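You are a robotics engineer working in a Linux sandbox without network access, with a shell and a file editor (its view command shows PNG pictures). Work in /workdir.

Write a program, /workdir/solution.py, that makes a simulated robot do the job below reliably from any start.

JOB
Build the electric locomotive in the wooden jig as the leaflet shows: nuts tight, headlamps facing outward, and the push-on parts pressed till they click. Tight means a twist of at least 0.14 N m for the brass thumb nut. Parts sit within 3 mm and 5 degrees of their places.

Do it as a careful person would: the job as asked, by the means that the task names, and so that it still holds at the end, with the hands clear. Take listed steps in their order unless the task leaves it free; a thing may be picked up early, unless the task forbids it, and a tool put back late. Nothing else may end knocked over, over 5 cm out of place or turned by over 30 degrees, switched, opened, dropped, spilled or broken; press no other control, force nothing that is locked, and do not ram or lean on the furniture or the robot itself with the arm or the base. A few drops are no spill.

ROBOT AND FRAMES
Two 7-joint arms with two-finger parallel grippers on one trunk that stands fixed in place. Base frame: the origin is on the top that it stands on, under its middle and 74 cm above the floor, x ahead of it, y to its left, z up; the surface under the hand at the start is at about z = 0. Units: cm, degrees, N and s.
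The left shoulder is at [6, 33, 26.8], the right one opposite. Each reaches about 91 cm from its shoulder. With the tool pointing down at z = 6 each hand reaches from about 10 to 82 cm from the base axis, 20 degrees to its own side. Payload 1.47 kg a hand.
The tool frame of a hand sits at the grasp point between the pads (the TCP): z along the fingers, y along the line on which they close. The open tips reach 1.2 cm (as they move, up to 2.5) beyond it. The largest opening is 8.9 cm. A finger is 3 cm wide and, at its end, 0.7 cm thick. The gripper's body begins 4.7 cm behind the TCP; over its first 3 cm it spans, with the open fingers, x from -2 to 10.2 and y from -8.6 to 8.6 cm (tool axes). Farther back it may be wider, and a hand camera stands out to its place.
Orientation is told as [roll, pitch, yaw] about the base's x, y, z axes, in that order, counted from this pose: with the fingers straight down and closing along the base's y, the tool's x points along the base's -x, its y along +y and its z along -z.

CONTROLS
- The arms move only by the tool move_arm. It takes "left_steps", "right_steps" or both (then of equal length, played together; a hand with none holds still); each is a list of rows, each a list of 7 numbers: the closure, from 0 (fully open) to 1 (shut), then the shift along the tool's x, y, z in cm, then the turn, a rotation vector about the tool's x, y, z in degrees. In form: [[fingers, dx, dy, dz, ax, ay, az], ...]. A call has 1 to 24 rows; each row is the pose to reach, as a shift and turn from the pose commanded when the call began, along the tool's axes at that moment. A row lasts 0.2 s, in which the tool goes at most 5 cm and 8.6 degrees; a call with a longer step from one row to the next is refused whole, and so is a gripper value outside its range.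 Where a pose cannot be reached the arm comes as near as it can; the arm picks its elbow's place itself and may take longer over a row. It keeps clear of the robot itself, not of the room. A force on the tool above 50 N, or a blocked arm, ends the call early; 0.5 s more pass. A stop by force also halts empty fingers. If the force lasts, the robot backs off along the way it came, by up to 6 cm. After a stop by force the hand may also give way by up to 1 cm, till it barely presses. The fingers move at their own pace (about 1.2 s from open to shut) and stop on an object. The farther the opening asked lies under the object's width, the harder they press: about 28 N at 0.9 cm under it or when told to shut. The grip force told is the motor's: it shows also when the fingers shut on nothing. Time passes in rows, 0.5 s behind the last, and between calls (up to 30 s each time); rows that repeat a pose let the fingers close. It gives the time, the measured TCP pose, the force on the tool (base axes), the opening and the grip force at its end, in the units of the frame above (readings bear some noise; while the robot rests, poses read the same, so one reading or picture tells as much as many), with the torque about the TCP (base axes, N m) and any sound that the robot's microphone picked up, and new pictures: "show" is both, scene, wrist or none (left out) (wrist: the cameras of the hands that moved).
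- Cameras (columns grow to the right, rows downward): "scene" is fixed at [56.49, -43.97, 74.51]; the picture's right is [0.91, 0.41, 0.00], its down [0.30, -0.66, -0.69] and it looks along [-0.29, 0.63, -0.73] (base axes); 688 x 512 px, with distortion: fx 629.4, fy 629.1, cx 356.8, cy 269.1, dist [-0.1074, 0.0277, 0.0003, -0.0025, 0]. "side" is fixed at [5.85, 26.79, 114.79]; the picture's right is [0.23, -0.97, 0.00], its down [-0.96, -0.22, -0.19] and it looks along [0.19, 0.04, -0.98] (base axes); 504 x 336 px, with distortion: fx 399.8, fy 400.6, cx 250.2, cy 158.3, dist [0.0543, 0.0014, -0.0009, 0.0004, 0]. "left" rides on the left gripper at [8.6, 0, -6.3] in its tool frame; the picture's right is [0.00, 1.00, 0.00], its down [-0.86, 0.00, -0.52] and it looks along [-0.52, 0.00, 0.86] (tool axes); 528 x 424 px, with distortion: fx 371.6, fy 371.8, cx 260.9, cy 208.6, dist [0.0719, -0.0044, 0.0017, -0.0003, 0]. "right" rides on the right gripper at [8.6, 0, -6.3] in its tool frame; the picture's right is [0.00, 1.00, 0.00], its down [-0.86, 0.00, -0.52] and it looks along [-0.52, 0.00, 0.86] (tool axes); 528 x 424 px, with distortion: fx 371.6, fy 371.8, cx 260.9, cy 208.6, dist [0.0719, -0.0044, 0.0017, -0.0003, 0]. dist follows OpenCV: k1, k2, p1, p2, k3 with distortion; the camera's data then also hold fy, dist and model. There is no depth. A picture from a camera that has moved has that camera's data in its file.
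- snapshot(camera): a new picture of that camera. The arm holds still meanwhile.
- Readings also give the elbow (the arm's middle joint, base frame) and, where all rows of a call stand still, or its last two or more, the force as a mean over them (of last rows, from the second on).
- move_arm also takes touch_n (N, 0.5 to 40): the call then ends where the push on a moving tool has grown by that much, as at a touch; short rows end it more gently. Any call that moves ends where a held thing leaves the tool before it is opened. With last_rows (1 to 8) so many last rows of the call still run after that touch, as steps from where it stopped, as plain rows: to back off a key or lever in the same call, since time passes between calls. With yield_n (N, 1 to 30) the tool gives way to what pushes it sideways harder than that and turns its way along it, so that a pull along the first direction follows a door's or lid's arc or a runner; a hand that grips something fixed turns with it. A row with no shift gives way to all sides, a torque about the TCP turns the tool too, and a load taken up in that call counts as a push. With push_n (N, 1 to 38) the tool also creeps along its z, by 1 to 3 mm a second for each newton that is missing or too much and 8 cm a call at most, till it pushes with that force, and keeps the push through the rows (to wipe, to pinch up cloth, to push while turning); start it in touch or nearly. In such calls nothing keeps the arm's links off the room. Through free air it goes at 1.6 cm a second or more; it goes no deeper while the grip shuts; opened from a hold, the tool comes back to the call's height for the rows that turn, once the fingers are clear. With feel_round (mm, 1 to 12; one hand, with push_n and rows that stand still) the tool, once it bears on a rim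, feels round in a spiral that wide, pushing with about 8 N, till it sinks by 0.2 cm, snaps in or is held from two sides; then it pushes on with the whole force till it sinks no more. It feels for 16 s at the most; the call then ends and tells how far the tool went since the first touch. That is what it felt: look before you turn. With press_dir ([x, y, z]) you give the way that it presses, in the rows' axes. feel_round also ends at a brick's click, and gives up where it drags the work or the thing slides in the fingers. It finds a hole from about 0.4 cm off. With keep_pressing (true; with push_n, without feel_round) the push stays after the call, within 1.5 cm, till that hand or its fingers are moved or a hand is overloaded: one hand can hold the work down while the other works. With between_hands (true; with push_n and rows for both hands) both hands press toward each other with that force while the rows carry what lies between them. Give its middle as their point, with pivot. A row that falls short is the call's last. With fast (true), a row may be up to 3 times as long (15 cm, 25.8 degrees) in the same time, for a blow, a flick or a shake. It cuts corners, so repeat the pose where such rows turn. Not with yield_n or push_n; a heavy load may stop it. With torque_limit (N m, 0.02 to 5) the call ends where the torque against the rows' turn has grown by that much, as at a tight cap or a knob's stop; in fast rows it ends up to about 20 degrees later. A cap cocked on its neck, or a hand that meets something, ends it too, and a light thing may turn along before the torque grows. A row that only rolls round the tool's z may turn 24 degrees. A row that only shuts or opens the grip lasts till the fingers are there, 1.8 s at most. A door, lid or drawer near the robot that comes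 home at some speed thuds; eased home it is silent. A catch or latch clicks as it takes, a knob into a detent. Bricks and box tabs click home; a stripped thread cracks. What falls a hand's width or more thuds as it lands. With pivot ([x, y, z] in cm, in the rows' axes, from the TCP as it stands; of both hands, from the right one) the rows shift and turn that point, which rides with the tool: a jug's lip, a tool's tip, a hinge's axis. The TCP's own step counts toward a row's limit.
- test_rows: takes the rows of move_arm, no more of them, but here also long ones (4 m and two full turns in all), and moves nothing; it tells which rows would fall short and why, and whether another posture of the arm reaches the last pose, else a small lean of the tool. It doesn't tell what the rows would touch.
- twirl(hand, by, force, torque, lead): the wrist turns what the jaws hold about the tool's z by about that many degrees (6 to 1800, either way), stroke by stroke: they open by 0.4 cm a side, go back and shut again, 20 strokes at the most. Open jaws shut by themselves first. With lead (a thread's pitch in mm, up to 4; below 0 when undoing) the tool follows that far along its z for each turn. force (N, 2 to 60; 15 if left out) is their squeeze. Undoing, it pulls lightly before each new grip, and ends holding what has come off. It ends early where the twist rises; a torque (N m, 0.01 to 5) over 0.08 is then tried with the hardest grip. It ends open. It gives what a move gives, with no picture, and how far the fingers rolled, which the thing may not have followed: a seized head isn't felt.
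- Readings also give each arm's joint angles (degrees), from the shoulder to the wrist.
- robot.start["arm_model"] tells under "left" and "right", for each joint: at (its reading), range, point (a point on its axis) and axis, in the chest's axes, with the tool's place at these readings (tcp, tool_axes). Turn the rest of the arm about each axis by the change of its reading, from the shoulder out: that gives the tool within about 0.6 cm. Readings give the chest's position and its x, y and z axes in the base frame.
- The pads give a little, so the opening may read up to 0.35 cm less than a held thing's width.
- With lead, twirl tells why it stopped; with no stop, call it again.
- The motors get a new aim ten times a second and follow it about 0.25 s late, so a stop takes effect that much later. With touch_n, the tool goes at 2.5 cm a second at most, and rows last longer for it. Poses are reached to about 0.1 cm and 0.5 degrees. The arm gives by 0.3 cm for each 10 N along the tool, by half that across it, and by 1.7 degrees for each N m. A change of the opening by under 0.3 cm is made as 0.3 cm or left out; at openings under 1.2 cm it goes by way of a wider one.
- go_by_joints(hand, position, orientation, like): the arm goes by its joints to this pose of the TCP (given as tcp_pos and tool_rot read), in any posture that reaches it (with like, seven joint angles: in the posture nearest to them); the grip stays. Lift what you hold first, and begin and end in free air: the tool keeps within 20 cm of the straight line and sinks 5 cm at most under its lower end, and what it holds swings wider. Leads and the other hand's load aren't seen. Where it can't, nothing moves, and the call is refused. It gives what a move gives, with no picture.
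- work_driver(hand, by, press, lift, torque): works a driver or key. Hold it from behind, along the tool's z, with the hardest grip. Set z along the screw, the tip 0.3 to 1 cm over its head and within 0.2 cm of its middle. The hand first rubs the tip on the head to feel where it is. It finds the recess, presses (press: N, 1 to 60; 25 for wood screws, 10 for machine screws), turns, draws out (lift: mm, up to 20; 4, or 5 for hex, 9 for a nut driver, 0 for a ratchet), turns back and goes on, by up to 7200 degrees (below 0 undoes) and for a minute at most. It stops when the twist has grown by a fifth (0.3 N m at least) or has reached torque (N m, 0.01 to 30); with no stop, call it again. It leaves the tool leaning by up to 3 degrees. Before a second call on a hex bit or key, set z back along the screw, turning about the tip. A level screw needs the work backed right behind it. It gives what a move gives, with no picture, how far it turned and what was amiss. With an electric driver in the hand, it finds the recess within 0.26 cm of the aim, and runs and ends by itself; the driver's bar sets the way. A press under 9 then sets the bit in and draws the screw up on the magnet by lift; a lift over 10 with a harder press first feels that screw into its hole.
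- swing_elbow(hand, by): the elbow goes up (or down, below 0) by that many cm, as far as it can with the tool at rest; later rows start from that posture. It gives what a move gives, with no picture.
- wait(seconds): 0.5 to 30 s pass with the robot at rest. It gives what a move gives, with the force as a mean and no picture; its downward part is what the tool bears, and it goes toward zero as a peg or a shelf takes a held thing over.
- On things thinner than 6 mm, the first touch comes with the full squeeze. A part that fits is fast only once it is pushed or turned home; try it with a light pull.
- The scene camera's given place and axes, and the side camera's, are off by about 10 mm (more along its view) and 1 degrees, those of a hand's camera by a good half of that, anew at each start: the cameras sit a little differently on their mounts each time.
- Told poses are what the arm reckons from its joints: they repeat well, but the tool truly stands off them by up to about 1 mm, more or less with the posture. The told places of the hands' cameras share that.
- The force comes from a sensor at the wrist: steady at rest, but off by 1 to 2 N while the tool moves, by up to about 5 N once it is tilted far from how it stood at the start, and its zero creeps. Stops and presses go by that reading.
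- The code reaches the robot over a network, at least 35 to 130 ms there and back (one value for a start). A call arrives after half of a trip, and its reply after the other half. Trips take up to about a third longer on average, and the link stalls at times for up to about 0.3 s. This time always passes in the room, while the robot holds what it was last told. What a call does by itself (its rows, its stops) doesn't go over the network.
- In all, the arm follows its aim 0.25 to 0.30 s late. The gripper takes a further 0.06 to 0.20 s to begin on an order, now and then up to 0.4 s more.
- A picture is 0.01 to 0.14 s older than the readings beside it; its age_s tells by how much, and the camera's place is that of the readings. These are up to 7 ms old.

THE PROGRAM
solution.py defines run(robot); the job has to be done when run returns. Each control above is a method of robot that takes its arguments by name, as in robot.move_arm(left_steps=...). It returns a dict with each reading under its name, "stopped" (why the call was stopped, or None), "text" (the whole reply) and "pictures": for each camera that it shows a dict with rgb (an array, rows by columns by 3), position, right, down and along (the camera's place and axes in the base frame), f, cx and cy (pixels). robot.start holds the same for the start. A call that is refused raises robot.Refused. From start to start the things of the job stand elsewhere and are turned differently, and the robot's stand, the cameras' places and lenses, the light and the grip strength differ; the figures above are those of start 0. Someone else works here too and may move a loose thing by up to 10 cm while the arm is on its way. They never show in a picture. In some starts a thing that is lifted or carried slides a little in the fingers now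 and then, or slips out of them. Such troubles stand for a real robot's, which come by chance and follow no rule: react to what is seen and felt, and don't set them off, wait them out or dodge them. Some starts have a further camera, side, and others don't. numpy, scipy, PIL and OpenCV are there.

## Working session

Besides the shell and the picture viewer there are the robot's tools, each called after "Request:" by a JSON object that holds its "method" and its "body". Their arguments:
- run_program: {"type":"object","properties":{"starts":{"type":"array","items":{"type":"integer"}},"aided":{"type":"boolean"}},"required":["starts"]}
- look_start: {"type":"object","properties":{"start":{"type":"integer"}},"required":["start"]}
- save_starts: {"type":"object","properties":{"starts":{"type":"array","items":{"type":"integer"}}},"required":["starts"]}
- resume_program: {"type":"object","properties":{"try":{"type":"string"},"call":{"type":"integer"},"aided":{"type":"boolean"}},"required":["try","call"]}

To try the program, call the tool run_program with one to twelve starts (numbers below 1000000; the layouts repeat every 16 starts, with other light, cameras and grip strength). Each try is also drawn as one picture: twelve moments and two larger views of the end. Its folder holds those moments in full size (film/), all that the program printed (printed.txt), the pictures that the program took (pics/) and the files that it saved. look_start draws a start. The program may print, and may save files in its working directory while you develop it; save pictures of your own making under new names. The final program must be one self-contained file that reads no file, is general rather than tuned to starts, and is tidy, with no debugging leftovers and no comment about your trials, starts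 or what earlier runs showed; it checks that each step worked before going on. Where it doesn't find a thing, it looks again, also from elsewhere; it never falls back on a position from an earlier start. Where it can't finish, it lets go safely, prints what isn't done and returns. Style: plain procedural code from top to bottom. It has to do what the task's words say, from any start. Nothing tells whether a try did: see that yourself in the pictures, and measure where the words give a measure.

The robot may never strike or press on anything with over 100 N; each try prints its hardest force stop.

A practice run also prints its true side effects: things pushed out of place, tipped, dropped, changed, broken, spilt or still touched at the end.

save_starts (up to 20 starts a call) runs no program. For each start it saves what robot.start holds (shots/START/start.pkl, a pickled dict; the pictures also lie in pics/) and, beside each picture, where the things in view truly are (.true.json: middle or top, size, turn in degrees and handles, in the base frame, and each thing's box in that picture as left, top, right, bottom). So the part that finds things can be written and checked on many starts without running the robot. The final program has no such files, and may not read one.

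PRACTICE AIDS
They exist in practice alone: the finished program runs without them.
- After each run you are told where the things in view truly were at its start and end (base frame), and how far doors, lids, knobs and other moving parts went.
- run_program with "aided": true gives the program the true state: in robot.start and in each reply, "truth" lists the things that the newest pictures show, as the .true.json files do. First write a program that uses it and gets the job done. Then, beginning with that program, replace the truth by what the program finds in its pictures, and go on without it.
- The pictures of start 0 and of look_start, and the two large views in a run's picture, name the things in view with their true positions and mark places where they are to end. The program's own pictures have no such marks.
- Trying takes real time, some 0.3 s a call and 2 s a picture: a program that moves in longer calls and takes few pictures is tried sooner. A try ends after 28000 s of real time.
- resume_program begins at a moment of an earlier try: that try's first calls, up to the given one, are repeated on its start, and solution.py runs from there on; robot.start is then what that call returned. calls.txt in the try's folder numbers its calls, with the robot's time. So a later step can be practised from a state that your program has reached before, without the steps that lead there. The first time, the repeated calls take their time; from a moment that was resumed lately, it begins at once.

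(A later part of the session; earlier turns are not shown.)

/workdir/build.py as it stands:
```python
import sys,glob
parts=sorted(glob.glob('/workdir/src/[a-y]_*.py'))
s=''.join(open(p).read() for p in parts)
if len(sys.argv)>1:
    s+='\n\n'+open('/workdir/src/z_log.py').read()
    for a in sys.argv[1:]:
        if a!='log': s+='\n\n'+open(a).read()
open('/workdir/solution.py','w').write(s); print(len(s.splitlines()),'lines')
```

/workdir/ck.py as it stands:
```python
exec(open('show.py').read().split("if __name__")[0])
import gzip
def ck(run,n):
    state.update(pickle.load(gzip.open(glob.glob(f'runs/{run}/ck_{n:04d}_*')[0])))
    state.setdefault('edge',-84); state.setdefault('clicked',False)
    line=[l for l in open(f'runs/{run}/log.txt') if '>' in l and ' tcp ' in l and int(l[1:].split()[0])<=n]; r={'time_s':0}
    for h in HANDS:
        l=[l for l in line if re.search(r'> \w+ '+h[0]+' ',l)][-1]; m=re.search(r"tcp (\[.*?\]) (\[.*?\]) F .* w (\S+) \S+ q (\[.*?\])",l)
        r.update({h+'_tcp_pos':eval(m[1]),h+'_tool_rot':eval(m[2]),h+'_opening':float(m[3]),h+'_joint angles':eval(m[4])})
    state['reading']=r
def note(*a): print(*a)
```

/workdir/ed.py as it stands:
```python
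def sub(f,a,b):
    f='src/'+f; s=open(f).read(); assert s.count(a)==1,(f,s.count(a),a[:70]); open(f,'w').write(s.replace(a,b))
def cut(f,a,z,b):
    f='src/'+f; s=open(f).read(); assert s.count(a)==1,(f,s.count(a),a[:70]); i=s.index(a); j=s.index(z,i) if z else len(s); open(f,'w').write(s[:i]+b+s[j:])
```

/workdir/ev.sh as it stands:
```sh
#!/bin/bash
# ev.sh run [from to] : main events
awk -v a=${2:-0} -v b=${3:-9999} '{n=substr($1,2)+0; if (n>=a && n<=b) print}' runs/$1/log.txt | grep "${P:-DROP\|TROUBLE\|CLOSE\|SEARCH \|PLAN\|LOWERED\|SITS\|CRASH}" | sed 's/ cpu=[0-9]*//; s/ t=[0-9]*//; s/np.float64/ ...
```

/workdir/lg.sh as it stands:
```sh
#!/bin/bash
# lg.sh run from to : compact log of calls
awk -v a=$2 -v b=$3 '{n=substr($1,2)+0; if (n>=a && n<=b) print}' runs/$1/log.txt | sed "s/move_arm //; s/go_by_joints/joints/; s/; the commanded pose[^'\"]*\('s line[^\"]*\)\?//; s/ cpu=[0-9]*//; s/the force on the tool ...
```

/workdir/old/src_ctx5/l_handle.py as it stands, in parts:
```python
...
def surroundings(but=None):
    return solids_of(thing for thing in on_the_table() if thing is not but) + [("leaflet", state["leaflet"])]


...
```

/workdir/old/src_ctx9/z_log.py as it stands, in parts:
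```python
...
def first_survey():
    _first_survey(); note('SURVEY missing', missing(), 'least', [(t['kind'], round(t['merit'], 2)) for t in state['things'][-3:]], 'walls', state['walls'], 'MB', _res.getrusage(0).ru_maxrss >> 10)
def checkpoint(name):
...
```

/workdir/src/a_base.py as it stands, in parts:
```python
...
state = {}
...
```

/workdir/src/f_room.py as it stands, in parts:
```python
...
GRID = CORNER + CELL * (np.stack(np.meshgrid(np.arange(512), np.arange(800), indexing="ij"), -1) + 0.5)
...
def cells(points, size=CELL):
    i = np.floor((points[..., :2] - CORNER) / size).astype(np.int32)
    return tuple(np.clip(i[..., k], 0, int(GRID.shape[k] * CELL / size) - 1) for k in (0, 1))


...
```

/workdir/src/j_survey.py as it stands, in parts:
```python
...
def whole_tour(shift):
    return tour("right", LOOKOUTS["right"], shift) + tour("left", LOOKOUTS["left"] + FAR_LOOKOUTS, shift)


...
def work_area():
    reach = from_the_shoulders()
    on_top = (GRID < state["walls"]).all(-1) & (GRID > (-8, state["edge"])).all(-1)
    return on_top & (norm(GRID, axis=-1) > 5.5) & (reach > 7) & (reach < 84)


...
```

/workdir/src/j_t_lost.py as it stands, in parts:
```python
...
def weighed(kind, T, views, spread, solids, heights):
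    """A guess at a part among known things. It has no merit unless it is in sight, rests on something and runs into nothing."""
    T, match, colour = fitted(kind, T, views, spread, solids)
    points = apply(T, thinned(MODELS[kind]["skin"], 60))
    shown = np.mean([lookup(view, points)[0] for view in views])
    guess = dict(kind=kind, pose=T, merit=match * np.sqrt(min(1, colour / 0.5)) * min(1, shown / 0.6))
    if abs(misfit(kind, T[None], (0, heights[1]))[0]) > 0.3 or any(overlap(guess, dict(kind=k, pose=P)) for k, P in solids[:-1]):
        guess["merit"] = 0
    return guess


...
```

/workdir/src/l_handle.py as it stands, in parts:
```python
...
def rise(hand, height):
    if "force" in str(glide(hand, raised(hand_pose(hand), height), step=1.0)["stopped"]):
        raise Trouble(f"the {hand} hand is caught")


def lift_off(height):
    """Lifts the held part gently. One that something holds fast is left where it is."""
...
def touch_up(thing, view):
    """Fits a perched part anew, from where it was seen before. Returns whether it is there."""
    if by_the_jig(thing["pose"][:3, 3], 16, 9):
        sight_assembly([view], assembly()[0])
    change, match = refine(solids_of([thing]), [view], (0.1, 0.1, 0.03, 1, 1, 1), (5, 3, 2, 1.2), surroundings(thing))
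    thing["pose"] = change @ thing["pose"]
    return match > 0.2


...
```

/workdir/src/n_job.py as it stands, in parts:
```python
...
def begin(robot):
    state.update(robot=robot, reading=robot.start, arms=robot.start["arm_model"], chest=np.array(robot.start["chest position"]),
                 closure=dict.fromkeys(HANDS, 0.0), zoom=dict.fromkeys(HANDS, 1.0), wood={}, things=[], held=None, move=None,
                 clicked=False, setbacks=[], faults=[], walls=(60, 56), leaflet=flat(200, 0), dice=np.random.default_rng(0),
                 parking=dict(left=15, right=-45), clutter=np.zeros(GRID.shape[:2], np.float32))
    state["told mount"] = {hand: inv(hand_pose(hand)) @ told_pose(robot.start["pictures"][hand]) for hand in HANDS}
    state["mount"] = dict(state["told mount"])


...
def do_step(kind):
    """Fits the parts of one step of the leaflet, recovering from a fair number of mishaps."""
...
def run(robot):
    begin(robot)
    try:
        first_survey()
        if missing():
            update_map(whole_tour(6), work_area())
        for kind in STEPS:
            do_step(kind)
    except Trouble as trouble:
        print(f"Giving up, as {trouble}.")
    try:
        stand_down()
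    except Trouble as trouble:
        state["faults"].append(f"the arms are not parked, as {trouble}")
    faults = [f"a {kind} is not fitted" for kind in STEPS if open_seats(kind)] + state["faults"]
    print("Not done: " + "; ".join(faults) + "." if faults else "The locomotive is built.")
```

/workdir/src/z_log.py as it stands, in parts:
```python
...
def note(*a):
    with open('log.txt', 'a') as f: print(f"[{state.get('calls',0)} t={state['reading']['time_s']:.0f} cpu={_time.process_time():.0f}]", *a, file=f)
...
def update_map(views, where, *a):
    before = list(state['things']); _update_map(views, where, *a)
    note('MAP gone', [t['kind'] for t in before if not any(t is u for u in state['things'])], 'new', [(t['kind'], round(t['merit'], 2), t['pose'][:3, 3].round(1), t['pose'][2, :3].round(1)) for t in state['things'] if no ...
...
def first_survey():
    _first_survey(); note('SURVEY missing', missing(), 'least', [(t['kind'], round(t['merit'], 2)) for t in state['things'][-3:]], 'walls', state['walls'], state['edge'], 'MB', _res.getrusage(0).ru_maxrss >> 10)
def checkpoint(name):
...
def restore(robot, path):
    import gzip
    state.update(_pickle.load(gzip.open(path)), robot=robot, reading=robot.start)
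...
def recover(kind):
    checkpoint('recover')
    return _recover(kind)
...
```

View /workdir/v/a.png

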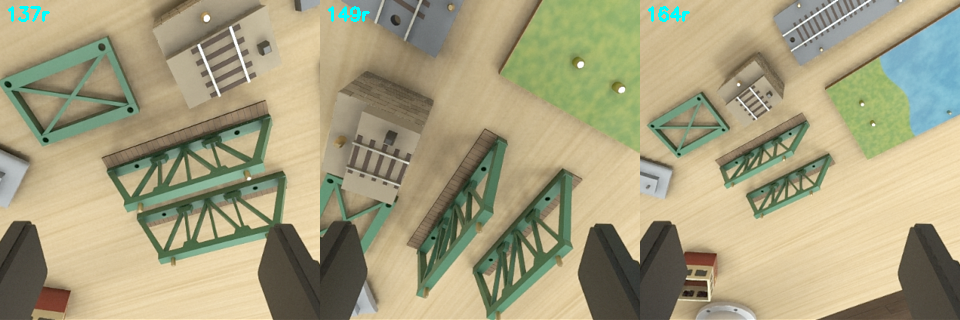

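```bash
cd /workdir; cp old/src_ctx9/h_map.py old/src_ctx9/j_survey.py src/; cat > e1.py <<'E'
from ed import *
sub('z_log.py',"state['walls'], state['edge'], 'MB'","state['walls'], 'MB'")
sub('../ck.py',"state.setdefault('edge',-84);","state.setdefault('foreign',np.zeros(GRID.shape[:2],bool));")
sub('j_t_lost.py','''    guess = dict(kind=kind, pose=T, merit=match * np.sqrt(min(1, colour / 0.5)) * min(1, shown / 0.6))
''','''    doubt = 1 - 0.4 * state["foreign"][cells(points)].mean()
    guess = dict(kind=kind, pose=T, merit=match * np.sqrt(min(1, colour / 0.5)) * min(1, shown / 0.6) * doubt)
''')
sub('n_job.py','''            update_map(whole_tour(6), work_area())
''','''            update_map(whole_tour(6), work_area())
        state["foreign"] = state["clutter"] > 0
''')
sub('n_job.py','clutter=np.zeros(GRID.shape[:2], np.float32))','clutter=np.zeros(GRID.shape[:2], np.float32),\n                 foreign=np.zeros(GRID.shape[:2], bool))')
E
python e1.py; python t_mock.py 3 & python t_perch.py v/a.png G H E2 A; wait; sed -n '/^def pick_up/,/^def let_go/p' src/l_handle.py
```

```text
G bonnet {(21.1, -8.0, 1.8): 153, (26.4, -42.3, 2.0): 0} 1 15 [(2482, 0.67, [21.1, -8.0, 1.6], 157)]
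H nut {(34.4, -5.4, 9.4): 5, (45.4, -4.6, 0.6): 0} 1 8 [(67, 0.34, [34.4, -6.0, 7.9], 86)]
E2 disc {(31.8, 41.5, 0.7): 0, (51.0, -9.6, 1.7): 48} 2 16 [(109, 0.54, [51.0, -9.8, 1.7], 47), (85, 0.5, [51.0, -9.8, 1.7], 132)]
A lamp {} 6 50 [(582, 0.23, [35.1, 47.6, 6.6], 25), (50, 0.64, [32.7, 57.1, 9.6], 88), (6, 0.0, [32.1, 61.7, 5.5], 126), (5, 0.0, [-0.1, 0.0, 1.0], 0), (4, 0.56, [32.8, 57.3, 9.7], 82), (4, 0.31, [35.2, 48.0, 7.2], 12)]
3 calls 561 top 26 [] 136
def pick_up(move):
    """Takes a part as planned. Returns False if a blocked way or a close look calls for a new plan."""
    hand, thing = move["hand"], move["thing"]
    kind, thing["pose"] = thing["kind"], move["start"]
    park(other(hand))
    if not travel_to_any(hand, viewpoints(hand, thing, thing["pose"] @ move["grip"])):
        state["setbacks"] += [move, move]
        return False
    set_fingers(hand, np.clip(move["width"] + 1.4, 5.0, WIDEST))
    if not (touch_up if thing.get("perched") else relocate)(thing, look(hand)):
        raise Trouble(f"the {kind} is not where it was")
    if norm(gap(move["start"], thing["pose"]) * [1, 1, 1, 0.08, 0.08, 0.08]) > 1.0:
        return False
    grasp = thing["pose"] @ move["grip"]
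    set_fingers(hand, roomy_opening(grasp, move["width"], thing))
    travel(hand, raised(grasp, 4.0))
    if move["goal"] is not None and not find_way(hand, raised(move["goal"] @ move["grip"], 7.5), obstacles(thing)):
        state["setbacks"] += [move, move]
        return False
    if not creep(hand, grasp):
        raise Trouble(f"the fingers met something on their way to the {kind}")
    (pinch if move["goal"] is None else take)(hand, thing, move["width"])
    if not thing.get("on_seat"):
        lift_off(2.0) if thing.get("perched") else rise(hand, 2.0)
    return True


def let_go(place, spare, height):
```

```bash
cd /workdir; cat > e1.py <<'E'
from ed import *
sub('l_handle.py','(0.1, 0.1, 0.03, 1, 1, 1), (5, 3, 2, 1.2), surroundings(thing))','(0.15, 0.15, 0.03, 1, 1, 1), (8, 5, 3, 2, 1.2), surroundings(thing))')
sub('l_handle.py','''    if not thing.get("on_seat"):
        lift_off(2.0) if thing.get("perched") else rise(hand, 2.0)
''','''    if not thing.get("perched"):
        rise(hand, 2.0)
    elif not thing.get("on_seat"):
        lift_off(2.0)
''')
E
python e1.py; cat x_c.py | head -30; sed -n '516,520p' runs/022_start8/calls.txt | cut -c1-150; W=150 ./lg.sh 022_start8 516 519
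```

```text
def run(robot):
    begin(robot); state['walls']=(60,56); rng=np.random.default_rng(_os.getpid()); U=rng.uniform; data=[]
    def go(hand,T):
        q,st=inverse(hand,T)
        if not np.isfinite(st[0]): raise Trouble('ik')
        jump(hand,T,q[0])
    for hand in HANDS: go(hand,around_shoulder(hand, 0, 33, 33))
    t0=_time.time()
    while _time.time()-t0<420:
        hand=HANDS[rng.integers(2)]; o=other(hand); s=side_of(hand)
        try:
            go(hand,around_shoulder(hand,0,33,33)); go(o,around_shoulder(o,-s*U(-5,20 if o=='left' else 60),U(25,38),U(30,50)))
            for k in range(7):
                what=rng.choice(['other','other','own','own','post'])
                c={'other':shoulder(o)[:2],'own':shoulder(hand)[:2],'post':np.zeros(2)}[what]
                ang=np.radians({'other':s*U(15,75),'own':-s*U(-20,85),'post':s*U(-20,70)}[what])
                p=c+(34 if what=='own' else 27)*np.array([np.cos(ang),np.sin(ang)]); z=U(9,20)
                T=tool((*p,z),bearing_of(hand,pose((*p,0)))+180+U(-150,150),rng.choice([0,0,U(-35,50)]))
                q,st=inverse(hand,T)
                if not np.isfinite(st[0]) or arm_room(hand,q,(None,spread(np.zeros((128,200),np.float32),1.0,14)),reading(o,'joint angles'))[0]<3: continue
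                try: jump(hand,T,q[0])
                except Refusal: data.append(('refused',hand,q[0],reading(o,'joint angles'),'')); continue
                G=T.copy(); G[:2,3]=c+U(-3,3,2)
                r=glide(hand,G,step=3.0)
                data.append((what,hand,reading(hand,'joint angles'),reading(o,'joint angles'),str(r['stopped'])+' '.join(l for l in r['text'].split('\n') if 'short' in l)))
                glide(hand,T)
        except Trouble as e: pass
        _pickle.dump(data,open('self.pkl','wb'))
    print(len(data))
516 894.2 s move_arm
517 895.8 s move_arm
518 897.5 s move_arm
519 898.7 s move_arm
520 900.1 s move_arm
[516 t=894] > l (9,[1,-0.02,-0.05,4.4,-0,-0,-0]) {'touch_n': 3} tcp [31.86,-4.55,11.49] [-0.1,0.2,-120.1] F [-0.6,-0.1,-0.5]  w 2.21 28.2  
[516 t=894] DROP nut:o [31.87 -4.51 8.69]
[517 t=896] > l (5,[0.62,1.25,0.62,0,0,0,0]) tcp [33.04,-3.81,11.44] [-0.1,0.1,-120] F [-0.1,-0.3,-0.7]  w 3.41 0  
[518 t=898] > l (2,[1,0,0,0,0,0,0]) tcp [33.03,-3.82,11.44] [-0.1,0.1,-120] F [-0.2,-0.3,-0.3]  w 0 23.1  
[518 t=898] TROUBLE the part was dropped for practice
[519 t=899] > l (3,[1,0,0,0,0,0,0]) tcp [33.03,-3.82,11.44] [-0.1,0.1,-120] F [-0.1,-0.4,-0.4]  w 0 23.1  
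```

```bash
cd /workdir; cat > mkres.sh <<'E'
#!/bin/bash
# mkres.sh RUN CALL kind1,kind2 [drops]
cat > x_res.py <<F
def run(robot):
    path = _glob.glob('/workdir/runs/$1/ck_%04d_*' % $2)[0]
    restore(robot, path); state.setdefault('foreign', np.zeros(GRID.shape[:2], bool)); state.setdefault('clicked', False); state['drops'] = '$4'.split()
    try:
        for k, kind in enumerate('$3'.split(',')):
            if k == 0 and 'recover' in path: recover(kind)
            do_step(kind)
    except Exception: note('CRASH', _tb.format_exc()); print('CRASH', _tb.format_exc()[-300:])
    note('END', state['faults'])
F
python build.py x_drop.py x_res.py
E
chmod +x mkres.sh; ./mkres.sh 022_start8 518 nut,board,speaker "board:o speaker:o"
```

```text
2694 lines
```

Request:
{"method": "resume_program", "body": {"try": "022_start8", "call": 518, "aided": true}}

```text
start 8: the program ran to its end; ended at 1685 s after 253 calls; force stops 0; side effects: none; picture: runs/023_start8/film.png
truly, at the start (base frame, cm): cast chassis block middle [45.1, 15.6, 2.8], turned 88.0 degrees; red driving wheelset middle [20.1, 14.9, 1.4], turned -91.0 degrees; red driving wheelset middle [18.3, 26.7, 1.4], turned -86.0 degrees; twin-worm motor middle [38.0, 20.8, 1.0], turned 71.0 degrees; black footplate middle [45.1, -9.7, 1.1], turned -105.0 degrees; round ballast disc middle [57.0, 42.4, 0.7], turned -177.0 degrees; round ballast disc middle [63.8, 27.6, 0.7], turned -38.0 degrees; locomotive cab middle [24.3, 0.0, 2.6], turned -14.0 degrees; red bonnet middle [33.0, -30.6, 2.0], turned -61.0 degrees; red bonnet middle [45.9, -34.0, 2.0], turned -67.0 degrees; hook coupling middle [32.1, 27.2, 0.8], turned -165.0 degrees; hook coupling middle [52.0, 32.9, 0.8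], turned 126.0 degrees; brass thumb nut middle [30.3, 44.8, 0.6], turned -112.0 degrees; brass thumb nut middle [20.6, 36.9, 0.6], turned 27.0 degrees; green decoder board middle [27.1, 18.8, 0.9], turned 73.0 degrees; small loudspeaker middle [34.8, 35.7, 0.7], turned -65.0 degrees
truly, at the end (base frame, cm): cast chassis block middle [32.0, 2.1, 5.4], turned -90.0 degrees; red driving wheelset middle [31.9, 5.7, 3.7], turned 90.0 degrees; red driving wheelset middle [31.9, -1.6, 3.7], turned -90.0 degrees; twin-worm motor middle [31.9, 2.1, 4.8], turned 90.0 degrees; black footplate middle [32.0, 2.0, 5.2], turned -90.0 degrees; round ballast disc middle [31.9, -4.3, 6.4], turned 134.0 degrees; round ballast disc middle [31.9, 8.5, 6.4], turned -178.0 degrees; locomotive cab middle [24.3, 0.0, 2.6], turned -14.0 degrees; red bonnet middle [33.0, -30.6, 2.0], turned -61.0 degrees; red bonnet middle [45.9, -34.0, 2.0], turned -67.0 degrees; hook coupling middle [32.1, 27.2, 0.8], turned -165.0 degrees; hook coupling middle [57.0, 38.3, 0.8], turned 150.0 degrees; brass thumb nut middle [32.0, -4.3, 7.6], turned -49.0 degrees; brass thumb nut middle [32.0, 8.5, 7.6], turned -123.0 degrees; green decoder board middle [32.0, 2.0, 6.6], turned -90.0 degrees; small loudspeaker middle [32.0, 2.0, 7.4], turned 56.0 degrees
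Trying again, as the part was dropped for practice.
Trying again, as the part was dropped for practice.
```

```bash
cd /workdir; P="DROP\|TROUBLE\|CLOSE\|SEARCH\|PLAN\|LOWERED\|SITS\|CRASH\|TOUCH_UP\|END\|took" W=140 ./ev.sh 023_start8
```

```text
[521] SEARCH [33. -3.8 8.6] ['nut'] 0.42
[534] SEARCHED missing [] [('nut',(0.83),array([31.86,-4.57,7.56]))]
[534] PLAN nut right 0.0 True [31.86 -4.57 7.56] [31.86 -4.57 7.56] w 2.2 tilt 0 up 1.0
[538] TOUCH_UP nut True [-0.11 -0.31 0.01 -0 0.24 0.05]
[544] took nut 0.75 [-0.01 0.07 -0] [0 -0 0] w 2.21
[548] LOWERED nut right [0 -0.06 0.46 0.1 -0.08 -0]
[557] SITS_WELL nut 0.9 [0.02 0.01 0.01 -0.17 -0.08 0.08]
[557] PLAN nut left 9.6 False [20.55 36.87 -0.01] [40.12 29.88 0] w 2.2 tilt -40 up 1.0
[569] took nut 0.81 [-0.04 0.02 -0] [0.06 0.01 -0.05] w 2.16
[578] PLAN nut left 0.4 True [40.12 29.88 0] [31.99 8.28 7.07] w 2.2 tilt 0 up 1.0
[588] took nut 0.8 [-0.03 0.08 0] [-0 -0 -0] w 2.21
[600] LOWERED nut left [-0 -0.01 0.51 -0.03 -0.27 -0]
[609] SITS_WELL nut 0.87 [0.01 -0.02 0.01 -0.16 0.04 0.12]
[609] PLAN board right 0.3 True [27.13 18.7 0.02] [31.96 2.05 5.67] w 2.6 tilt 0 up 1.0
[623] took board 0.39 [0.04 -0 0] [0 -0.01 -0.07] w 2.6
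[630] DROP board:o [32.03 2.13 6.95]
[632] TROUBLE the part was dropped for practice
[635] SEARCH [30.8 2.7 6.9] ['board'] 0.42
[658] CLOSE board True 0.79 perched [32.1 3.1 6.06] up [0.26 0.01 0.96] truth [('green decoder ',[32.0,3.3,6.9],17)]
[658] SEARCHED missing [] []
[658] PLAN board left 1.4 PINCH [32.1 3.1 6.06] w 4.25 tilt 0 up 0.96
[662] TOUCH_UP board True [0.08 -0.14 -0.01 -0.19 0 0.07]
[683] CLOSE board True 0.8 rest [45.55 0.13 0.04] up [-0 -0 1.] truth [('green decoder ',[45.6,0.2,0.9],0)]
[683] PLAN board left 0.0 True [45.55 0.13 0.04] [31.94 2. 5.68] w 2.6 tilt 0 up 1.0
[693] took board 0.74 [0.04 0.05 0] [0 -0 0.08] w 2.6
[705] LOWERED board left [-0.01 -0 0.18 0.25 0.15 0.19]
[715] SITS_WELL board 0.83 [-0 0.03 0.07 -0.77 0.08 -0.17]
[715] PLAN speaker left 1.0 True [34.75 35.65 -0.02] [31.97 1.94 6.68] w 2.2 tilt 0 up 1.0
[725] took speaker 0.72 [-0.04 0.06 -0] [-0 0 -0] w 2.21
[732] DROP speaker:o [31.83 1.85 8.05]
[734] TROUBLE the part was dropped for practice
[737] SEARCH [33. 2.6 8.] ['speaker'] 0.42
[747] SEARCHED missing [] [('speaker',(0.88),array([31.84,1.94,6.86]))]
[747] PLAN speaker left 0.0 True [31.84 1.94 6.86] [31.84 1.94 6.86] w 2.2 tilt 0 up 1.0
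[751] TOUCH_UP speaker True [-0.03 0.02 0.02 0.21 -1.27 -0.13]
[757] took speaker 0.84 [-0.04 -0.07 -0] [0.01 -0.01 -0] w 2.16
[761] LOWERED speaker left [0.12 0 0.16 0.46 -0.66 -0.01]
[771] SITS_WELL speaker 0.92 [0.04 -0.04 0.16 0.63 0.65 0.05]
[771] END []
```

```bash
cd /workdir; python build.py log; cp -r src old/src_ctx10a
```

```text
2651 lines
```

Request:
{"method": "run_program", "body": {"starts": [24,25,26,27,28,29,30,31]}}

```text
start 24: the program ran to its end; ended at 2041 s after 966 calls; force stops 0; side effects: none; picture: runs/024_start24/film.png
truly, at the start (base frame, cm): cast chassis block middle [45.1, 15.6, 2.8], turned 88.0 degrees; red driving wheelset middle [20.1, 14.9, 1.4], turned -91.0 degrees; red driving wheelset middle [18.3, 26.7, 1.4], turned -86.0 degrees; twin-worm motor middle [38.0, 20.8, 1.0], turned 71.0 degrees; black footplate middle [45.1, -9.7, 1.1], turned -105.0 degrees; round ballast disc middle [57.0, 42.4, 0.7], turned -177.0 degrees; round ballast disc middle [63.8, 27.6, 0.7], turned -38.0 degrees; locomotive cab middle [24.3, 0.0, 2.6], turned -14.0 degrees; red bonnet middle [33.0, -30.6, 2.0], turned -61.0 degrees; red bonnet middle [45.9, -34.0, 2.0], turned -67.0 degrees; hook coupling middle [32.1, 27.2, 0.8], turned -165.0 degrees; hook coupling middle [52.0, 32.9, 0.8], turned 126.0 degrees; brass thumb nut middle [30.3, 44.8, 0.6], turned -112.0 degrees; brass thumb nut middle [20.6, 36.9, 0.6], turned 27.0 degrees; green decoder board middle [27.1, 18.8, 0.9], turned 73.0 degrees; small loudspeaker middle [34.8, 35.7, 0.7], turned -65.0 degrees
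truly, at the end (base frame, cm): cast chassis block middle [32.0, 2.0, 5.4], turned 90.0 degrees; red driving wheelset middle [31.9, 5.6, 3.7], turned 90.0 degrees; red driving wheelset middle [31.9, -1.6, 3.7], turned 90.0 degrees; twin-worm motor middle [31.9, 2.0, 4.8], turned 90.0 degrees; black footplate middle [32.0, 2.1, 5.2], turned 90.0 degrees; locomotive cab middle [32.0, 2.1, 8.3], turned 90.0 degrees; red bonnet middle [32.0, -4.0, 7.6], turned -90.0 degrees; red bonnet middle [32.0, 8.2, 7.6], turned 90.0 degrees; hook coupling middle [31.9, 13.4, 5.3], turned 90.0 degrees; hook coupling middle [32.0, -9.2, 5.3], turned -90.0 degrees; brass thumb nut middle [32.0, 8.4, 7.6], turned -2.0 degrees; green decoder board middle [32.0, 2.1, 6.6], turned -90.0 degrees; small loudspeaker middle [32.0, 2.1, 7.4], turned 127.0 degrees; grey cab roof middle [32.0, 2.1, 11.7], turned 90.0 degrees; roof pantograph middle [32.0, 2.1, 13.7], turned -91.0 degrees; black headlamp middle [32.0, -6.0, 9.9], turned -89.0 degrees
Trying again, as the coupling is not where it was.
Trying again, as the coupling has slid in the fingers.
The locomotive is built.

start 25: the program ran to its end; ended at 2260 s after 1064 calls; force stops 0; side effects: none; picture: runs/024_start25/film.png
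truly, at the start (base frame, cm): cast chassis block middle [10.3, 57.4, 2.8], turned -39.0 degrees; red driving wheelset middle [25.2, 64.0, 1.4], turned -87.0 degrees; red driving wheelset middle [17.2, 70.7, 1.4], turned -77.0 degrees; twin-worm motor middle [64.5, 83.3, 1.0], turned -85.0 degrees; black footplate middle [39.5, 38.8, 1.1], turned -110.0 degrees; round ballast disc middle [40.1, 88.9, 0.7], turned 44.0 degrees; round ballast disc middle [61.8, 71.8, 0.7], turned -37.0 degrees; locomotive cab middle [41.0, 58.3, 2.6], turned -73.0 degrees; red bonnet middle [22.2, 6.7, 2.0], turned 178.0 degrees; red bonnet middle [33.4, 13.3, 2.0], turned -38.0 degrees; hook coupling middle [24.0, 46.6, 0.8], turned 57.0 degrees; hook coupling middle [40.0, 75.6, 0.8], turned 130.0 degrees; brass thumb nut middle [53.5, 80.4, 0.6], turned -67.0 degrees; brass thumb nut middle [46.2, 67.7, 0.6], turned -162.0 degrees; green decoder board middle [40.3, 68.8, 0.9], turned 162.0 degrees; small loudspeaker middle [27.1, 58.5, 0.7], turned -113.0 degrees
truly, at the end (base frame, cm): cast chassis block middle [32.0, 52.0, 5.4], turned -90.0 degrees; red driving wheelset middle [32.0, 48.4, 3.7], turned -90.0 degrees; twin-worm motor middle [31.9, 52.0, 4.8], turned -90.0 degrees; black footplate middle [32.0, 52.0, 5.2], turned -90.0 degrees; round ballast disc middle [32.0, 58.3, 6.4], turned -2.0 degrees; round ballast disc middle [31.9, 45.6, 6.4], turned 139.0 degrees; locomotive cab middle [32.0, 52.0, 8.3], turned -90.0 degrees; red bonnet middle [32.0, 45.9, 7.6], turned -90.0 degrees; red bonnet middle [32.0, 58.1, 7.6], turned 90.0 degrees; hook coupling middle [32.0, 40.7, 5.3], turned -89.0 degrees; hook coupling middle [32.0, 63.3, 5.3], turned 90.0 degrees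; brass thumb nut middle [32.0, 45.6, 7.6], turned 9.0 degrees; brass thumb nut middle [32.0, 58.4, 7.6], turned 159.0 degrees; green decoder board middle [32.0, 52.0, 6.6], turned 90.0 degrees; small loudspeaker middle [32.0, 52.0, 7.4], turned -101.0 degrees; grey cab roof middle [32.0, 52.0, 11.7], turned -90.0 degrees
Trying again, as the wheelset does not go into its seat.
Trying again, as the roof has slid in the fingers.
Trying again, as the roof slipped out of the fingers.
Trying again, as the roof slipped out of the fingers.
Trying again, as the pantograph slipped out of the fingers.
The locomotive is built.

start 26: the program ran to its end; ended at 2555 s after 1199 calls; force stops 0; side effects: none; picture: runs/024_start26/film.png
truly, at the start (base frame, cm): cast chassis block middle [38.8, 27.1, 2.8], turned -84.0 degrees; red driving wheelset middle [30.5, 30.0, 1.4], turned -91.0 degrees; red driving wheelset middle [24.5, 40.9, 1.4], turned -131.0 degrees; twin-worm motor middle [17.2, 17.2, 1.0], turned -125.0 degrees; black footplate middle [38.8, 4.8, 1.1], turned -93.0 degrees; round ballast disc middle [41.9, 51.0, 0.7], turned 44.0 degrees; round ballast disc middle [23.6, 58.6, 0.7], turned 118.0 degrees; locomotive cab middle [4.1, 12.8, 2.6], turned 121.0 degrees; red bonnet middle [26.1, -26.3, 2.0], turned -25.0 degrees; red bonnet middle [17.3, -9.1, 2.0], turned -37.0 degrees; hook coupling middle [29.5, -0.1, 0.8], turned 119.0 degrees; hook coupling middle [30.9, 34.5, 0.8], turned 3.0 degrees; brass thumb nut middle [21.6, 30.7, 0.6], turned -158.0 degrees; brass thumb nut middle [18.7, 42.5, 0.6], turned -75.0 degrees; green decoder board middle [27.2, 47.3, 0.9], turned -112.0 degrees; small loudspeaker middle [41.0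, 44.2, 0.7], turned 77.0 degrees
truly, at the end (base frame, cm): cast chassis block middle [27.0, 17.0, 5.4], turned -90.0 degrees; red driving wheelset middle [26.9, 13.4, 3.7], turned 90.0 degrees; red driving wheelset middle [27.0, 20.6, 3.7], turned 90.0 degrees; twin-worm motor middle [26.9, 17.0, 4.8], turned 90.0 degrees; black footplate middle [27.0, 16.9, 5.2], turned -90.0 degrees; round ballast disc middle [26.9, 10.6, 6.4], turned -62.0 degrees; round ballast disc middle [26.9, 23.4, 6.4], turned -35.0 degrees; locomotive cab middle [27.0, 16.9, 8.3], turned 90.0 degrees; red bonnet middle [27.0, 23.0, 7.6], turned 89.0 degrees; red bonnet middle [26.9, 10.8, 7.6], turned -90.0 degrees; hook coupling middle [26.9, 5.6, 5.3], turned -91.0 degrees; hook coupling middle [27.1, 28.2, 5.3], turned 89.0 degrees; brass thumb nut middle [27.0, 10.6, 7.6], turned 74.0 degrees; brass thumb nut middle [27.0, 23.4, 7.6], turned 163.0 degrees; green decoder board middle [27.0, 16.9, 6.6], turned 89.0 degrees; small loudspeaker middle [27.0, 16.9, 7.4], turned 24.0 degrees
Trying again, as the wheelset has slid in the fingers.
Trying again, as the fingers did not get the wheelset as they should.
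Trying again, as the disc slipped out of the fingers.
Trying again, as the disc slipped out of the fingers.
Trying again, as the nut slipped out of the fingers.
Trying again, as the lamp has slid in the fingers.
The locomotive is built.

start 27: the program ran to its end; ended at 2407 s after 1085 calls; force stops 0; side effects: none; picture: runs/024_start27/film.png
truly, at the start (base frame, cm): cast chassis block middle [20.8, 15.9, 2.8], turned 114.0 degrees; red driving wheelset middle [35.2, 16.0, 1.4], turned -119.0 degrees; red driving wheelset middle [25.8, 28.7, 1.4], turned -96.0 degrees; twin-worm motor middle [15.7, 40.0, 1.0], turned -160.0 degrees; black footplate middle [17.7, -22.4, 1.1], turned 98.0 degrees; round ballast disc middle [31.8, 41.5, 0.7], turned -73.0 degrees; round ballast disc middle [41.7, 41.9, 0.7], turned -166.0 degrees; locomotive cab middle [44.1, -15.7, 2.6], turned 31.0 degrees; red bonnet middle [28.0, -14.9, 2.0], turned 46.0 degrees; red bonnet middle [30.1, -40.5, 2.0], turned 20.0 degrees; hook coupling middle [46.8, 31.1, 0.8], turned 50.0 degrees; hook coupling middle [28.8, 21.4, 0.8], turned 145.0 degrees; brass thumb nut middle [47.3, -2.1, 0.6], turned 22.0 degrees; brass thumb nut middle [47.4, 21.0, 0.6], turned 97.0 degrees; green decoder board middle [40.6, 8.7, 0.9], turned -124.0 degrees; small loudspeaker middle [41.4, 1.9, 0.7], turned -16.0 degrees
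truly, at the end (base frame, cm): cast chassis block middle [32.0, 2.1, 5.4], turned -90.0 degrees; red driving wheelset middle [31.9, 5.7, 3.7], turned -90.0 degrees; red driving wheelset middle [32.0, -1.6, 3.7], turned -90.0 degrees; black footplate middle [31.9, 2.1, 5.2], turned -90.0 degrees; round ballast disc middle [31.9, -4.3, 6.4], turned 60.0 degrees; locomotive cab middle [31.9, 2.1, 8.3], turned -90.0 degrees; red bonnet middle [31.9, 8.2, 7.6], turned 90.0 degrees; red bonnet middle [31.9, -4.0, 7.6], turned -90.0 degrees; hook coupling middle [31.9, -9.2, 5.3], turned -91.0 degrees; hook coupling middle [31.9, 13.4, 5.3], turned 91.0 degrees; brass thumb nut middle [32.0, -4.3, 7.6], turned 61.0 degrees; brass thumb nut middle [32.0, 8.5, 7.6], turned -42.0 degrees; green decoder board middle [31.9, 2.1, 6.6], turned 90.0 degrees; small loudspeaker middle [31.9, 2.1, 7.4], turned 88.0 degrees; grey cab roof middle [31.9, 2.1, 11.7], turned 90.0 degrees; roof pantograph middle [31.9, 2.1, 13.7], turned 90.0 degrees
Trying again, as the roof cannot be reached.
Trying again, as the lamp slipped out of the fingers.
Trying again, as the fingers did not get the lamp as they should.
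The locomotive is built.

start 28: the program ran to its end; ended at 2333 s after 1095 calls; force stops 0; side effects: none; picture: runs/024_start28/film.png
truly, at the start (base frame, cm): cast chassis block middle [42.5, 14.0, 2.8], turned 131.0 degrees; red driving wheelset middle [17.7, 29.0, 1.4], turned -80.0 degrees; red driving wheelset middle [23.8, 25.0, 1.4], turned -80.0 degrees; twin-worm motor middle [42.9, 49.6, 1.0], turned 1.0 degrees; black footplate middle [40.2, -5.3, 1.1], turned -173.0 degrees; round ballast disc middle [59.4, 39.3, 0.7], turned 113.0 degrees; round ballast disc middle [11.6, 46.9, 0.7], turned -123.0 degrees; locomotive cab middle [45.6, -22.4, 2.6], turned -130.0 degrees; red bonnet middle [22.7, -6.7, 2.0], turned -148.0 degrees; red bonnet middle [34.5, -34.2, 2.0], turned 108.0 degrees; hook coupling middle [25.1, 12.4, 0.8], turned -44.0 degrees; hook coupling middle [46.2, 27.6, 0.8], turned 5.0 degrees; brass thumb nut middle [36.1, 24.8, 0.6], turned -168.0 degrees; brass thumb nut middle [24.2, 36.9, 0.6], turned -37.0 degrees; green decoder board middle [38.5, 32.2, 0.9], turned -110.0 degrees; small loudspeaker middle [21.0, 15.9, 0.7], turned -83.0 degrees
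truly, at the end (base frame, cm): cast chassis block middle [32.0, 12.0, 5.4], turned -90.0 degrees; red driving wheelset middle [32.0, 8.4, 3.7], turned -90.0 degrees; red driving wheelset middle [31.9, 15.6, 3.7], turned 90.0 degrees; twin-worm motor middle [31.9, 12.1, 4.8], turned 90.0 degrees; black footplate middle [31.9, 12.0, 5.2], turned -90.0 degrees; round ballast disc middle [31.9, 18.5, 6.4], turned 93.0 degrees; locomotive cab middle [31.9, 12.0, 8.3], turned -90.0 degrees; red bonnet middle [31.9, 5.9, 7.6], turned -90.0 degrees; red bonnet middle [31.9, 18.1, 7.6], turned 90.0 degrees; hook coupling middle [31.9, 23.3, 5.3], turned 89.0 degrees; hook coupling middle [31.9, 0.7, 5.3], turned -90.0 degrees; brass thumb nut middle [32.0, 18.4, 7.6], turned 158.0 degrees; brass thumb nut middle [32.0, 5.6, 7.6], turned -19.0 degrees; green decoder board middle [31.9, 12.0, 6.6], turned -90.0 degrees; small loudspeaker middle [31.9, 12.0, 7.4], turned 137.0 degrees; grey cab roof middle [31.9, 12.0, 11.7], turned -90.0 degrees
Trying again, as the bonnet slipped out of the fingers.
Trying again, as the fingers did not get the lamp as they should.
The locomotive is built.

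start 29: the program ran to its end; ended at 2145 s after 1024 calls; force stops 0; side effects: none; picture: runs/024_start29/film.png
truly, at the start (base frame, cm): cast chassis block middle [43.4, 6.4, 2.8], turned 126.0 degrees; red driving wheelset middle [31.4, 16.4, 1.4], turned -52.0 degrees; red driving wheelset middle [21.2, 23.8, 1.4], turned -90.0 degrees; twin-worm motor middle [18.2, -6.1, 1.0], turned 167.0 degrees; black footplate middle [42.6, -20.9, 1.1], turned -86.0 degrees; round ballast disc middle [37.3, 29.4, 0.7], turned -56.0 degrees; round ballast disc middle [45.0, 25.9, 0.7], turned -140.0 degrees; locomotive cab middle [22.2, -40.4, 2.6], turned 141.0 degrees; red bonnet middle [31.2, -29.2, 2.0], turned -118.0 degrees; red bonnet middle [51.9, -37.3, 2.0], turned 63.0 degrees; hook coupling middle [10.5, 3.5, 0.8], turned -30.0 degrees; hook coupling middle [49.5, 17.9, 0.8], turned 123.0 degrees; brass thumb nut middle [39.6, 19.2, 0.6], turned 40.0 degrees; brass thumb nut middle [52.6, 34.9, 0.6], turned 5.0 degrees; green decoder board middle [22.8, -0.1, 0.9], turned -67.0 degrees; small loudspeaker middle [52.3, 23.2, 0.7], turned -139.0 degrees
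truly, at the end (base frame, cm): cast chassis block middle [32.0, -3.0, 5.4], turned -90.0 degrees; red driving wheelset middle [31.9, 0.6, 3.7], turned 89.0 degrees; red driving wheelset middle [31.9, -6.6, 3.7], turned 90.0 degrees; twin-worm motor middle [31.9, -3.0, 4.8], turned 90.0 degrees; black footplate middle [32.0, -3.0, 5.2], turned -90.0 degrees; round ballast disc middle [31.9, -9.5, 6.4], turned 98.0 degrees; round ballast disc middle [31.9, 3.4, 6.4], turned -61.0 degrees; locomotive cab middle [32.0, -2.9, 8.3], turned -90.0 degrees; red bonnet middle [31.9, -9.0, 7.6], turned -90.0 degrees; red bonnet middle [32.0, 3.2, 7.6], turned 90.0 degrees; hook coupling middle [32.0, 8.3, 5.3], turned 91.0 degrees; hook coupling middle [31.9, -14.2, 5.3], turned -90.0 degrees; brass thumb nut middle [32.0, 3.4, 7.6], turned 107.0 degrees; brass thumb nut middle [32.0, -9.4, 7.6], turned -179.0 degrees; green decoder board middle [32.0, -3.0, 6.6], turned 90.0 degrees; small loudspeaker middle [32.0, -3.0, 7.4], turned -178.0 degrees
Trying again, as the fingers did not get the chassis as they should.
Trying again, as the wheelset has slid in the fingers.
Trying again, as the wheelset has slid in the fingers.
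Trying again, as the fingers did not get the motor as they should.
The locomotive is built.

start 30: the program ran to its end; ended at 1947 s after 916 calls; force stops 0; side effects: none; picture: runs/024_start30/film.png
truly, at the start (base frame, cm): cast chassis block middle [40.3, 23.7, 2.8], turned 70.0 degrees; red driving wheelset middle [31.1, 21.9, 1.4], turned -83.0 degrees; red driving wheelset middle [29.4, 34.9, 1.4], turned -94.0 degrees; twin-worm motor middle [23.6, 32.2, 1.0], turned -82.0 degrees; black footplate middle [44.5, -5.4, 1.1], turned 91.0 degrees; round ballast disc middle [43.0, 37.0, 0.7], turned -146.0 degrees; round ballast disc middle [60.8, 35.6, 0.7], turned 145.0 degrees; locomotive cab middle [16.7, -21.2, 2.6], turned 179.0 degrees; red bonnet middle [36.0, -15.9, 2.0], turned 138.0 degrees; red bonnet middle [13.7, 1.2, 2.0], turned 118.0 degrees; hook coupling middle [51.0, 34.2, 0.8], turned -74.0 degrees; hook coupling middle [21.6, 7.6, 0.8], turned -89.0 degrees; brass thumb nut middle [51.3, 27.4, 0.6], turned 98.0 degrees; brass thumb nut middle [18.3, 18.4, 0.6], turned 11.0 degrees; green decoder board middle [36.4, 43.7, 0.9], turned -126.0 degrees; small loudspeaker middle [47.3, 17.8, 0.7], turned -20.0 degrees
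truly, at the end (base frame, cm): cast chassis block middle [32.0, 7.0, 5.4], turned 90.0 degrees; red driving wheelset middle [32.0, 10.6, 3.7], turned -90.0 degrees; red driving wheelset middle [32.0, 3.4, 3.7], turned -90.0 degrees; twin-worm motor middle [31.9, 7.0, 4.8], turned 90.0 degrees; black footplate middle [32.0, 7.0, 5.2], turned 90.0 degrees; round ballast disc middle [31.9, 0.6, 6.4], turned -7.0 degrees; round ballast disc middle [31.9, 13.4, 6.4], turned -51.0 degrees; locomotive cab middle [32.0, 7.0, 8.3], turned -90.0 degrees; red bonnet middle [31.9, 0.9, 7.6], turned -90.0 degrees; red bonnet middle [32.0, 13.1, 7.6], turned 90.0 degrees; hook coupling middle [31.9, -4.3, 5.3], turned -92.0 degrees; hook coupling middle [32.0, 18.2, 5.3], turned 90.0 degrees; brass thumb nut middle [32.0, 13.4, 7.6], turned 77.0 degrees; green decoder board middle [32.0, 7.0, 6.6], turned 90.0 degrees; small loudspeaker middle [32.0, 7.0, 7.4], turned 84.0 degrees; grey cab roof middle [32.0, 7.0, 11.7], turned -90.0 degrees
Trying again, as the nut slipped out of the fingers.
The locomotive is built.

start 31: the program ran to its end; ended at 1977 s after 936 calls; force stops 0; side effects: none; picture: runs/024_start31/film.png
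truly, at the start (base frame, cm): cast chassis block middle [24.0, 33.1, 2.8], turned -135.0 degrees; red driving wheelset middle [22.9, 8.1, 1.4], turned -104.0 degrees; red driving wheelset middle [17.8, 21.5, 1.4], turned -108.0 degrees; twin-worm motor middle [35.6, 32.4, 1.0], turned -84.0 degrees; black footplate middle [47.5, -9.2, 1.1], turned -75.0 degrees; round ballast disc middle [59.5, 24.6, 0.7], turned 173.0 degrees; round ballast disc middle [35.5, 17.1, 0.7], turned 105.0 degrees; locomotive cab middle [17.1, 0.2, 2.6], turned -26.0 degrees; red bonnet middle [23.2, -11.8, 2.0], turned 108.0 degrees; red bonnet middle [26.4, -42.3, 2.0], turned -100.0 degrees; hook coupling middle [24.8, 1.6, 0.8], turned -151.0 degrees; hook coupling middle [47.7, 7.5, 0.8], turned 173.0 degrees; brass thumb nut middle [43.1, 11.8, 0.6], turned 72.0 degrees; brass thumb nut middle [44.6, 23.0, 0.6], turned -44.0 degrees; green decoder board middle [11.2, 16.1, 0.9], turned 176.0 degrees; small loudspeaker middle [32.3, 10.0, 0.7], turned 150.0 degrees
truly, at the end (base frame, cm): cast chassis block middle [32.0, -3.0, 5.4], turned 90.0 degrees; red driving wheelset middle [31.9, 0.6, 3.7], turned -90.0 degrees; red driving wheelset middle [32.0, -6.6, 3.7], turned -89.0 degrees; twin-worm motor middle [32.0, -3.0, 4.8], turned -90.0 degrees; black footplate middle [31.9, -3.0, 5.2], turned -90.0 degrees; round ballast disc middle [31.9, -9.4, 6.4], turned -25.0 degrees; round ballast disc middle [32.0, 3.4, 6.4], turned 175.0 degrees; locomotive cab middle [31.9, -3.0, 8.3], turned 90.0 degrees; red bonnet middle [31.9, 3.1, 7.6], turned 90.0 degrees; red bonnet middle [31.9, -9.1, 7.6], turned -90.0 degrees; hook coupling middle [31.9, -14.3, 5.3], turned -91.0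 degrees; hook coupling middle [32.0, 8.2, 5.3], turned 89.0 degrees; brass thumb nut middle [32.0, 3.4, 7.6], turned -39.0 degrees; brass thumb nut middle [32.0, -9.4, 7.6], turned 88.0 degrees; green decoder board middle [31.9, -3.0, 6.6], turned 90.0 degrees; small loudspeaker middle [31.9, -3.0, 7.4], turned 158.0 degrees
Trying again, as the fingers did not get the motor as they should.
Trying again, as the coupling has slid in the fingers.
The locomotive is built.
```

```bash
cd /workdir && ls runs | tail -12 && wc -l src/*.py solution.py && cat ev.sh lg.sh && ls runs/024_start24
```

```text
022_start15
022_start8
022_start9
023_start8
024_start24
024_start25
024_start26
024_start27
024_start28
024_start29
024_start30
024_start31
    73 src/a_base.py
   136 src/b_solid.py
   143 src/c_parts.py
   213 src/d_fit.py
   131 src/e_arm.py
   114 src/f_room.py
   172 src/g_move.py
   108 src/h_map.py
   245 src/i_find.py
    83 src/j_survey.py
   254 src/j_t_lost.py
   302 src/k_plan.py
   213 src/l_handle.py
   200 src/m_seat.py
   161 src/n_job.py
   101 src/z_log.py
  2651 solution.py
  5300 total
#!/bin/bash
# ev.sh run [from to] : main events
awk -v a=${2:-0} -v b=${3:-9999} '{n=substr($1,2)+0; if (n>=a && n<=b) print}' runs/$1/log.txt | grep "${P:-DROP\|TROUBLE\|CLOSE\|SEARCH \|PLAN\|LOWERED\|SITS\|CRASH}" | sed 's/ cpu=[0-9]*//; s/ t=[0-9]*//; s/np.float64//g; s/   */ /g; s/\[ /[/g; s/ \]/]/g; s/, /,/g; s/0\. /0 /g; s/0\.\]/0]/g' | cut -c1-${W:-170}
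#!/bin/bash
# lg.sh run from to : compact log of calls
awk -v a=$2 -v b=$3 '{n=substr($1,2)+0; if (n>=a && n<=b) print}' runs/$1/log.txt | sed "s/move_arm //; s/go_by_joints/joints/; s/; the commanded pose[^'\"]*\('s line[^\"]*\)\?//; s/ cpu=[0-9]*//; s/the force on the tool changed by as much as was asked/TOUCH/; s/ (right hand)//; s/ (left hand)//; s/\.0\b//g; s/, /,/g; s/   */ /g" | ( [ -z "$Q" ] && sed "s/q \[[^]]*\]//" || cat ) | ( [ -z "$M" ] && sed "s/M \[[^]]*\]//" || cat ) | cut -c1-${W:-260}
calls.txt
ck_0040_chassis.pkl.gz
ck_0071_wheelset.pkl.gz
ck_0090_wheelset.pkl.gz
ck_0120_wheelset.pkl.gz
ck_0139_wheelset.pkl.gz
ck_0170_motor.pkl.gz
ck_0198_footplate.pkl.gz
ck_0229_disc.pkl.gz
ck_0261_disc.pkl.gz
ck_0281_disc.pkl.gz
ck_0314_nut.pkl.gz
ck_0347_nut.pkl.gz
ck_0366_nut.pkl.gz
ck_0397_board.pkl.gz
ck_0435_speaker.pkl.gz
ck_0470_cab.pkl.gz
ck_0503_bonnet.pkl.gz
ck_0536_bonnet.pkl.gz
ck_0571_coupling.pkl.gz
ck_0604_coupling.pkl.gz
ck_0610_recover.pkl.gz
ck_0646_coupling.pkl.gz
ck_0665_coupling.pkl.gz
ck_0686_recover.pkl.gz
ck_0707_coupling.pkl.gz
ck_0738_roof.pkl.gz
ck_0771_pantograph.pkl.gz
ck_0792_pantograph.pkl.gz
ck_0825_lamp.pkl.gz
ck_0848_lamp.pkl.gz
ck_0882_lamp.pkl.gz
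ck_0903_lamp.pkl.gz
ck_0930_lamp.pkl.gz
film
film.png
log.txt
pics
printed.txt
solution.py
views.pkl
```

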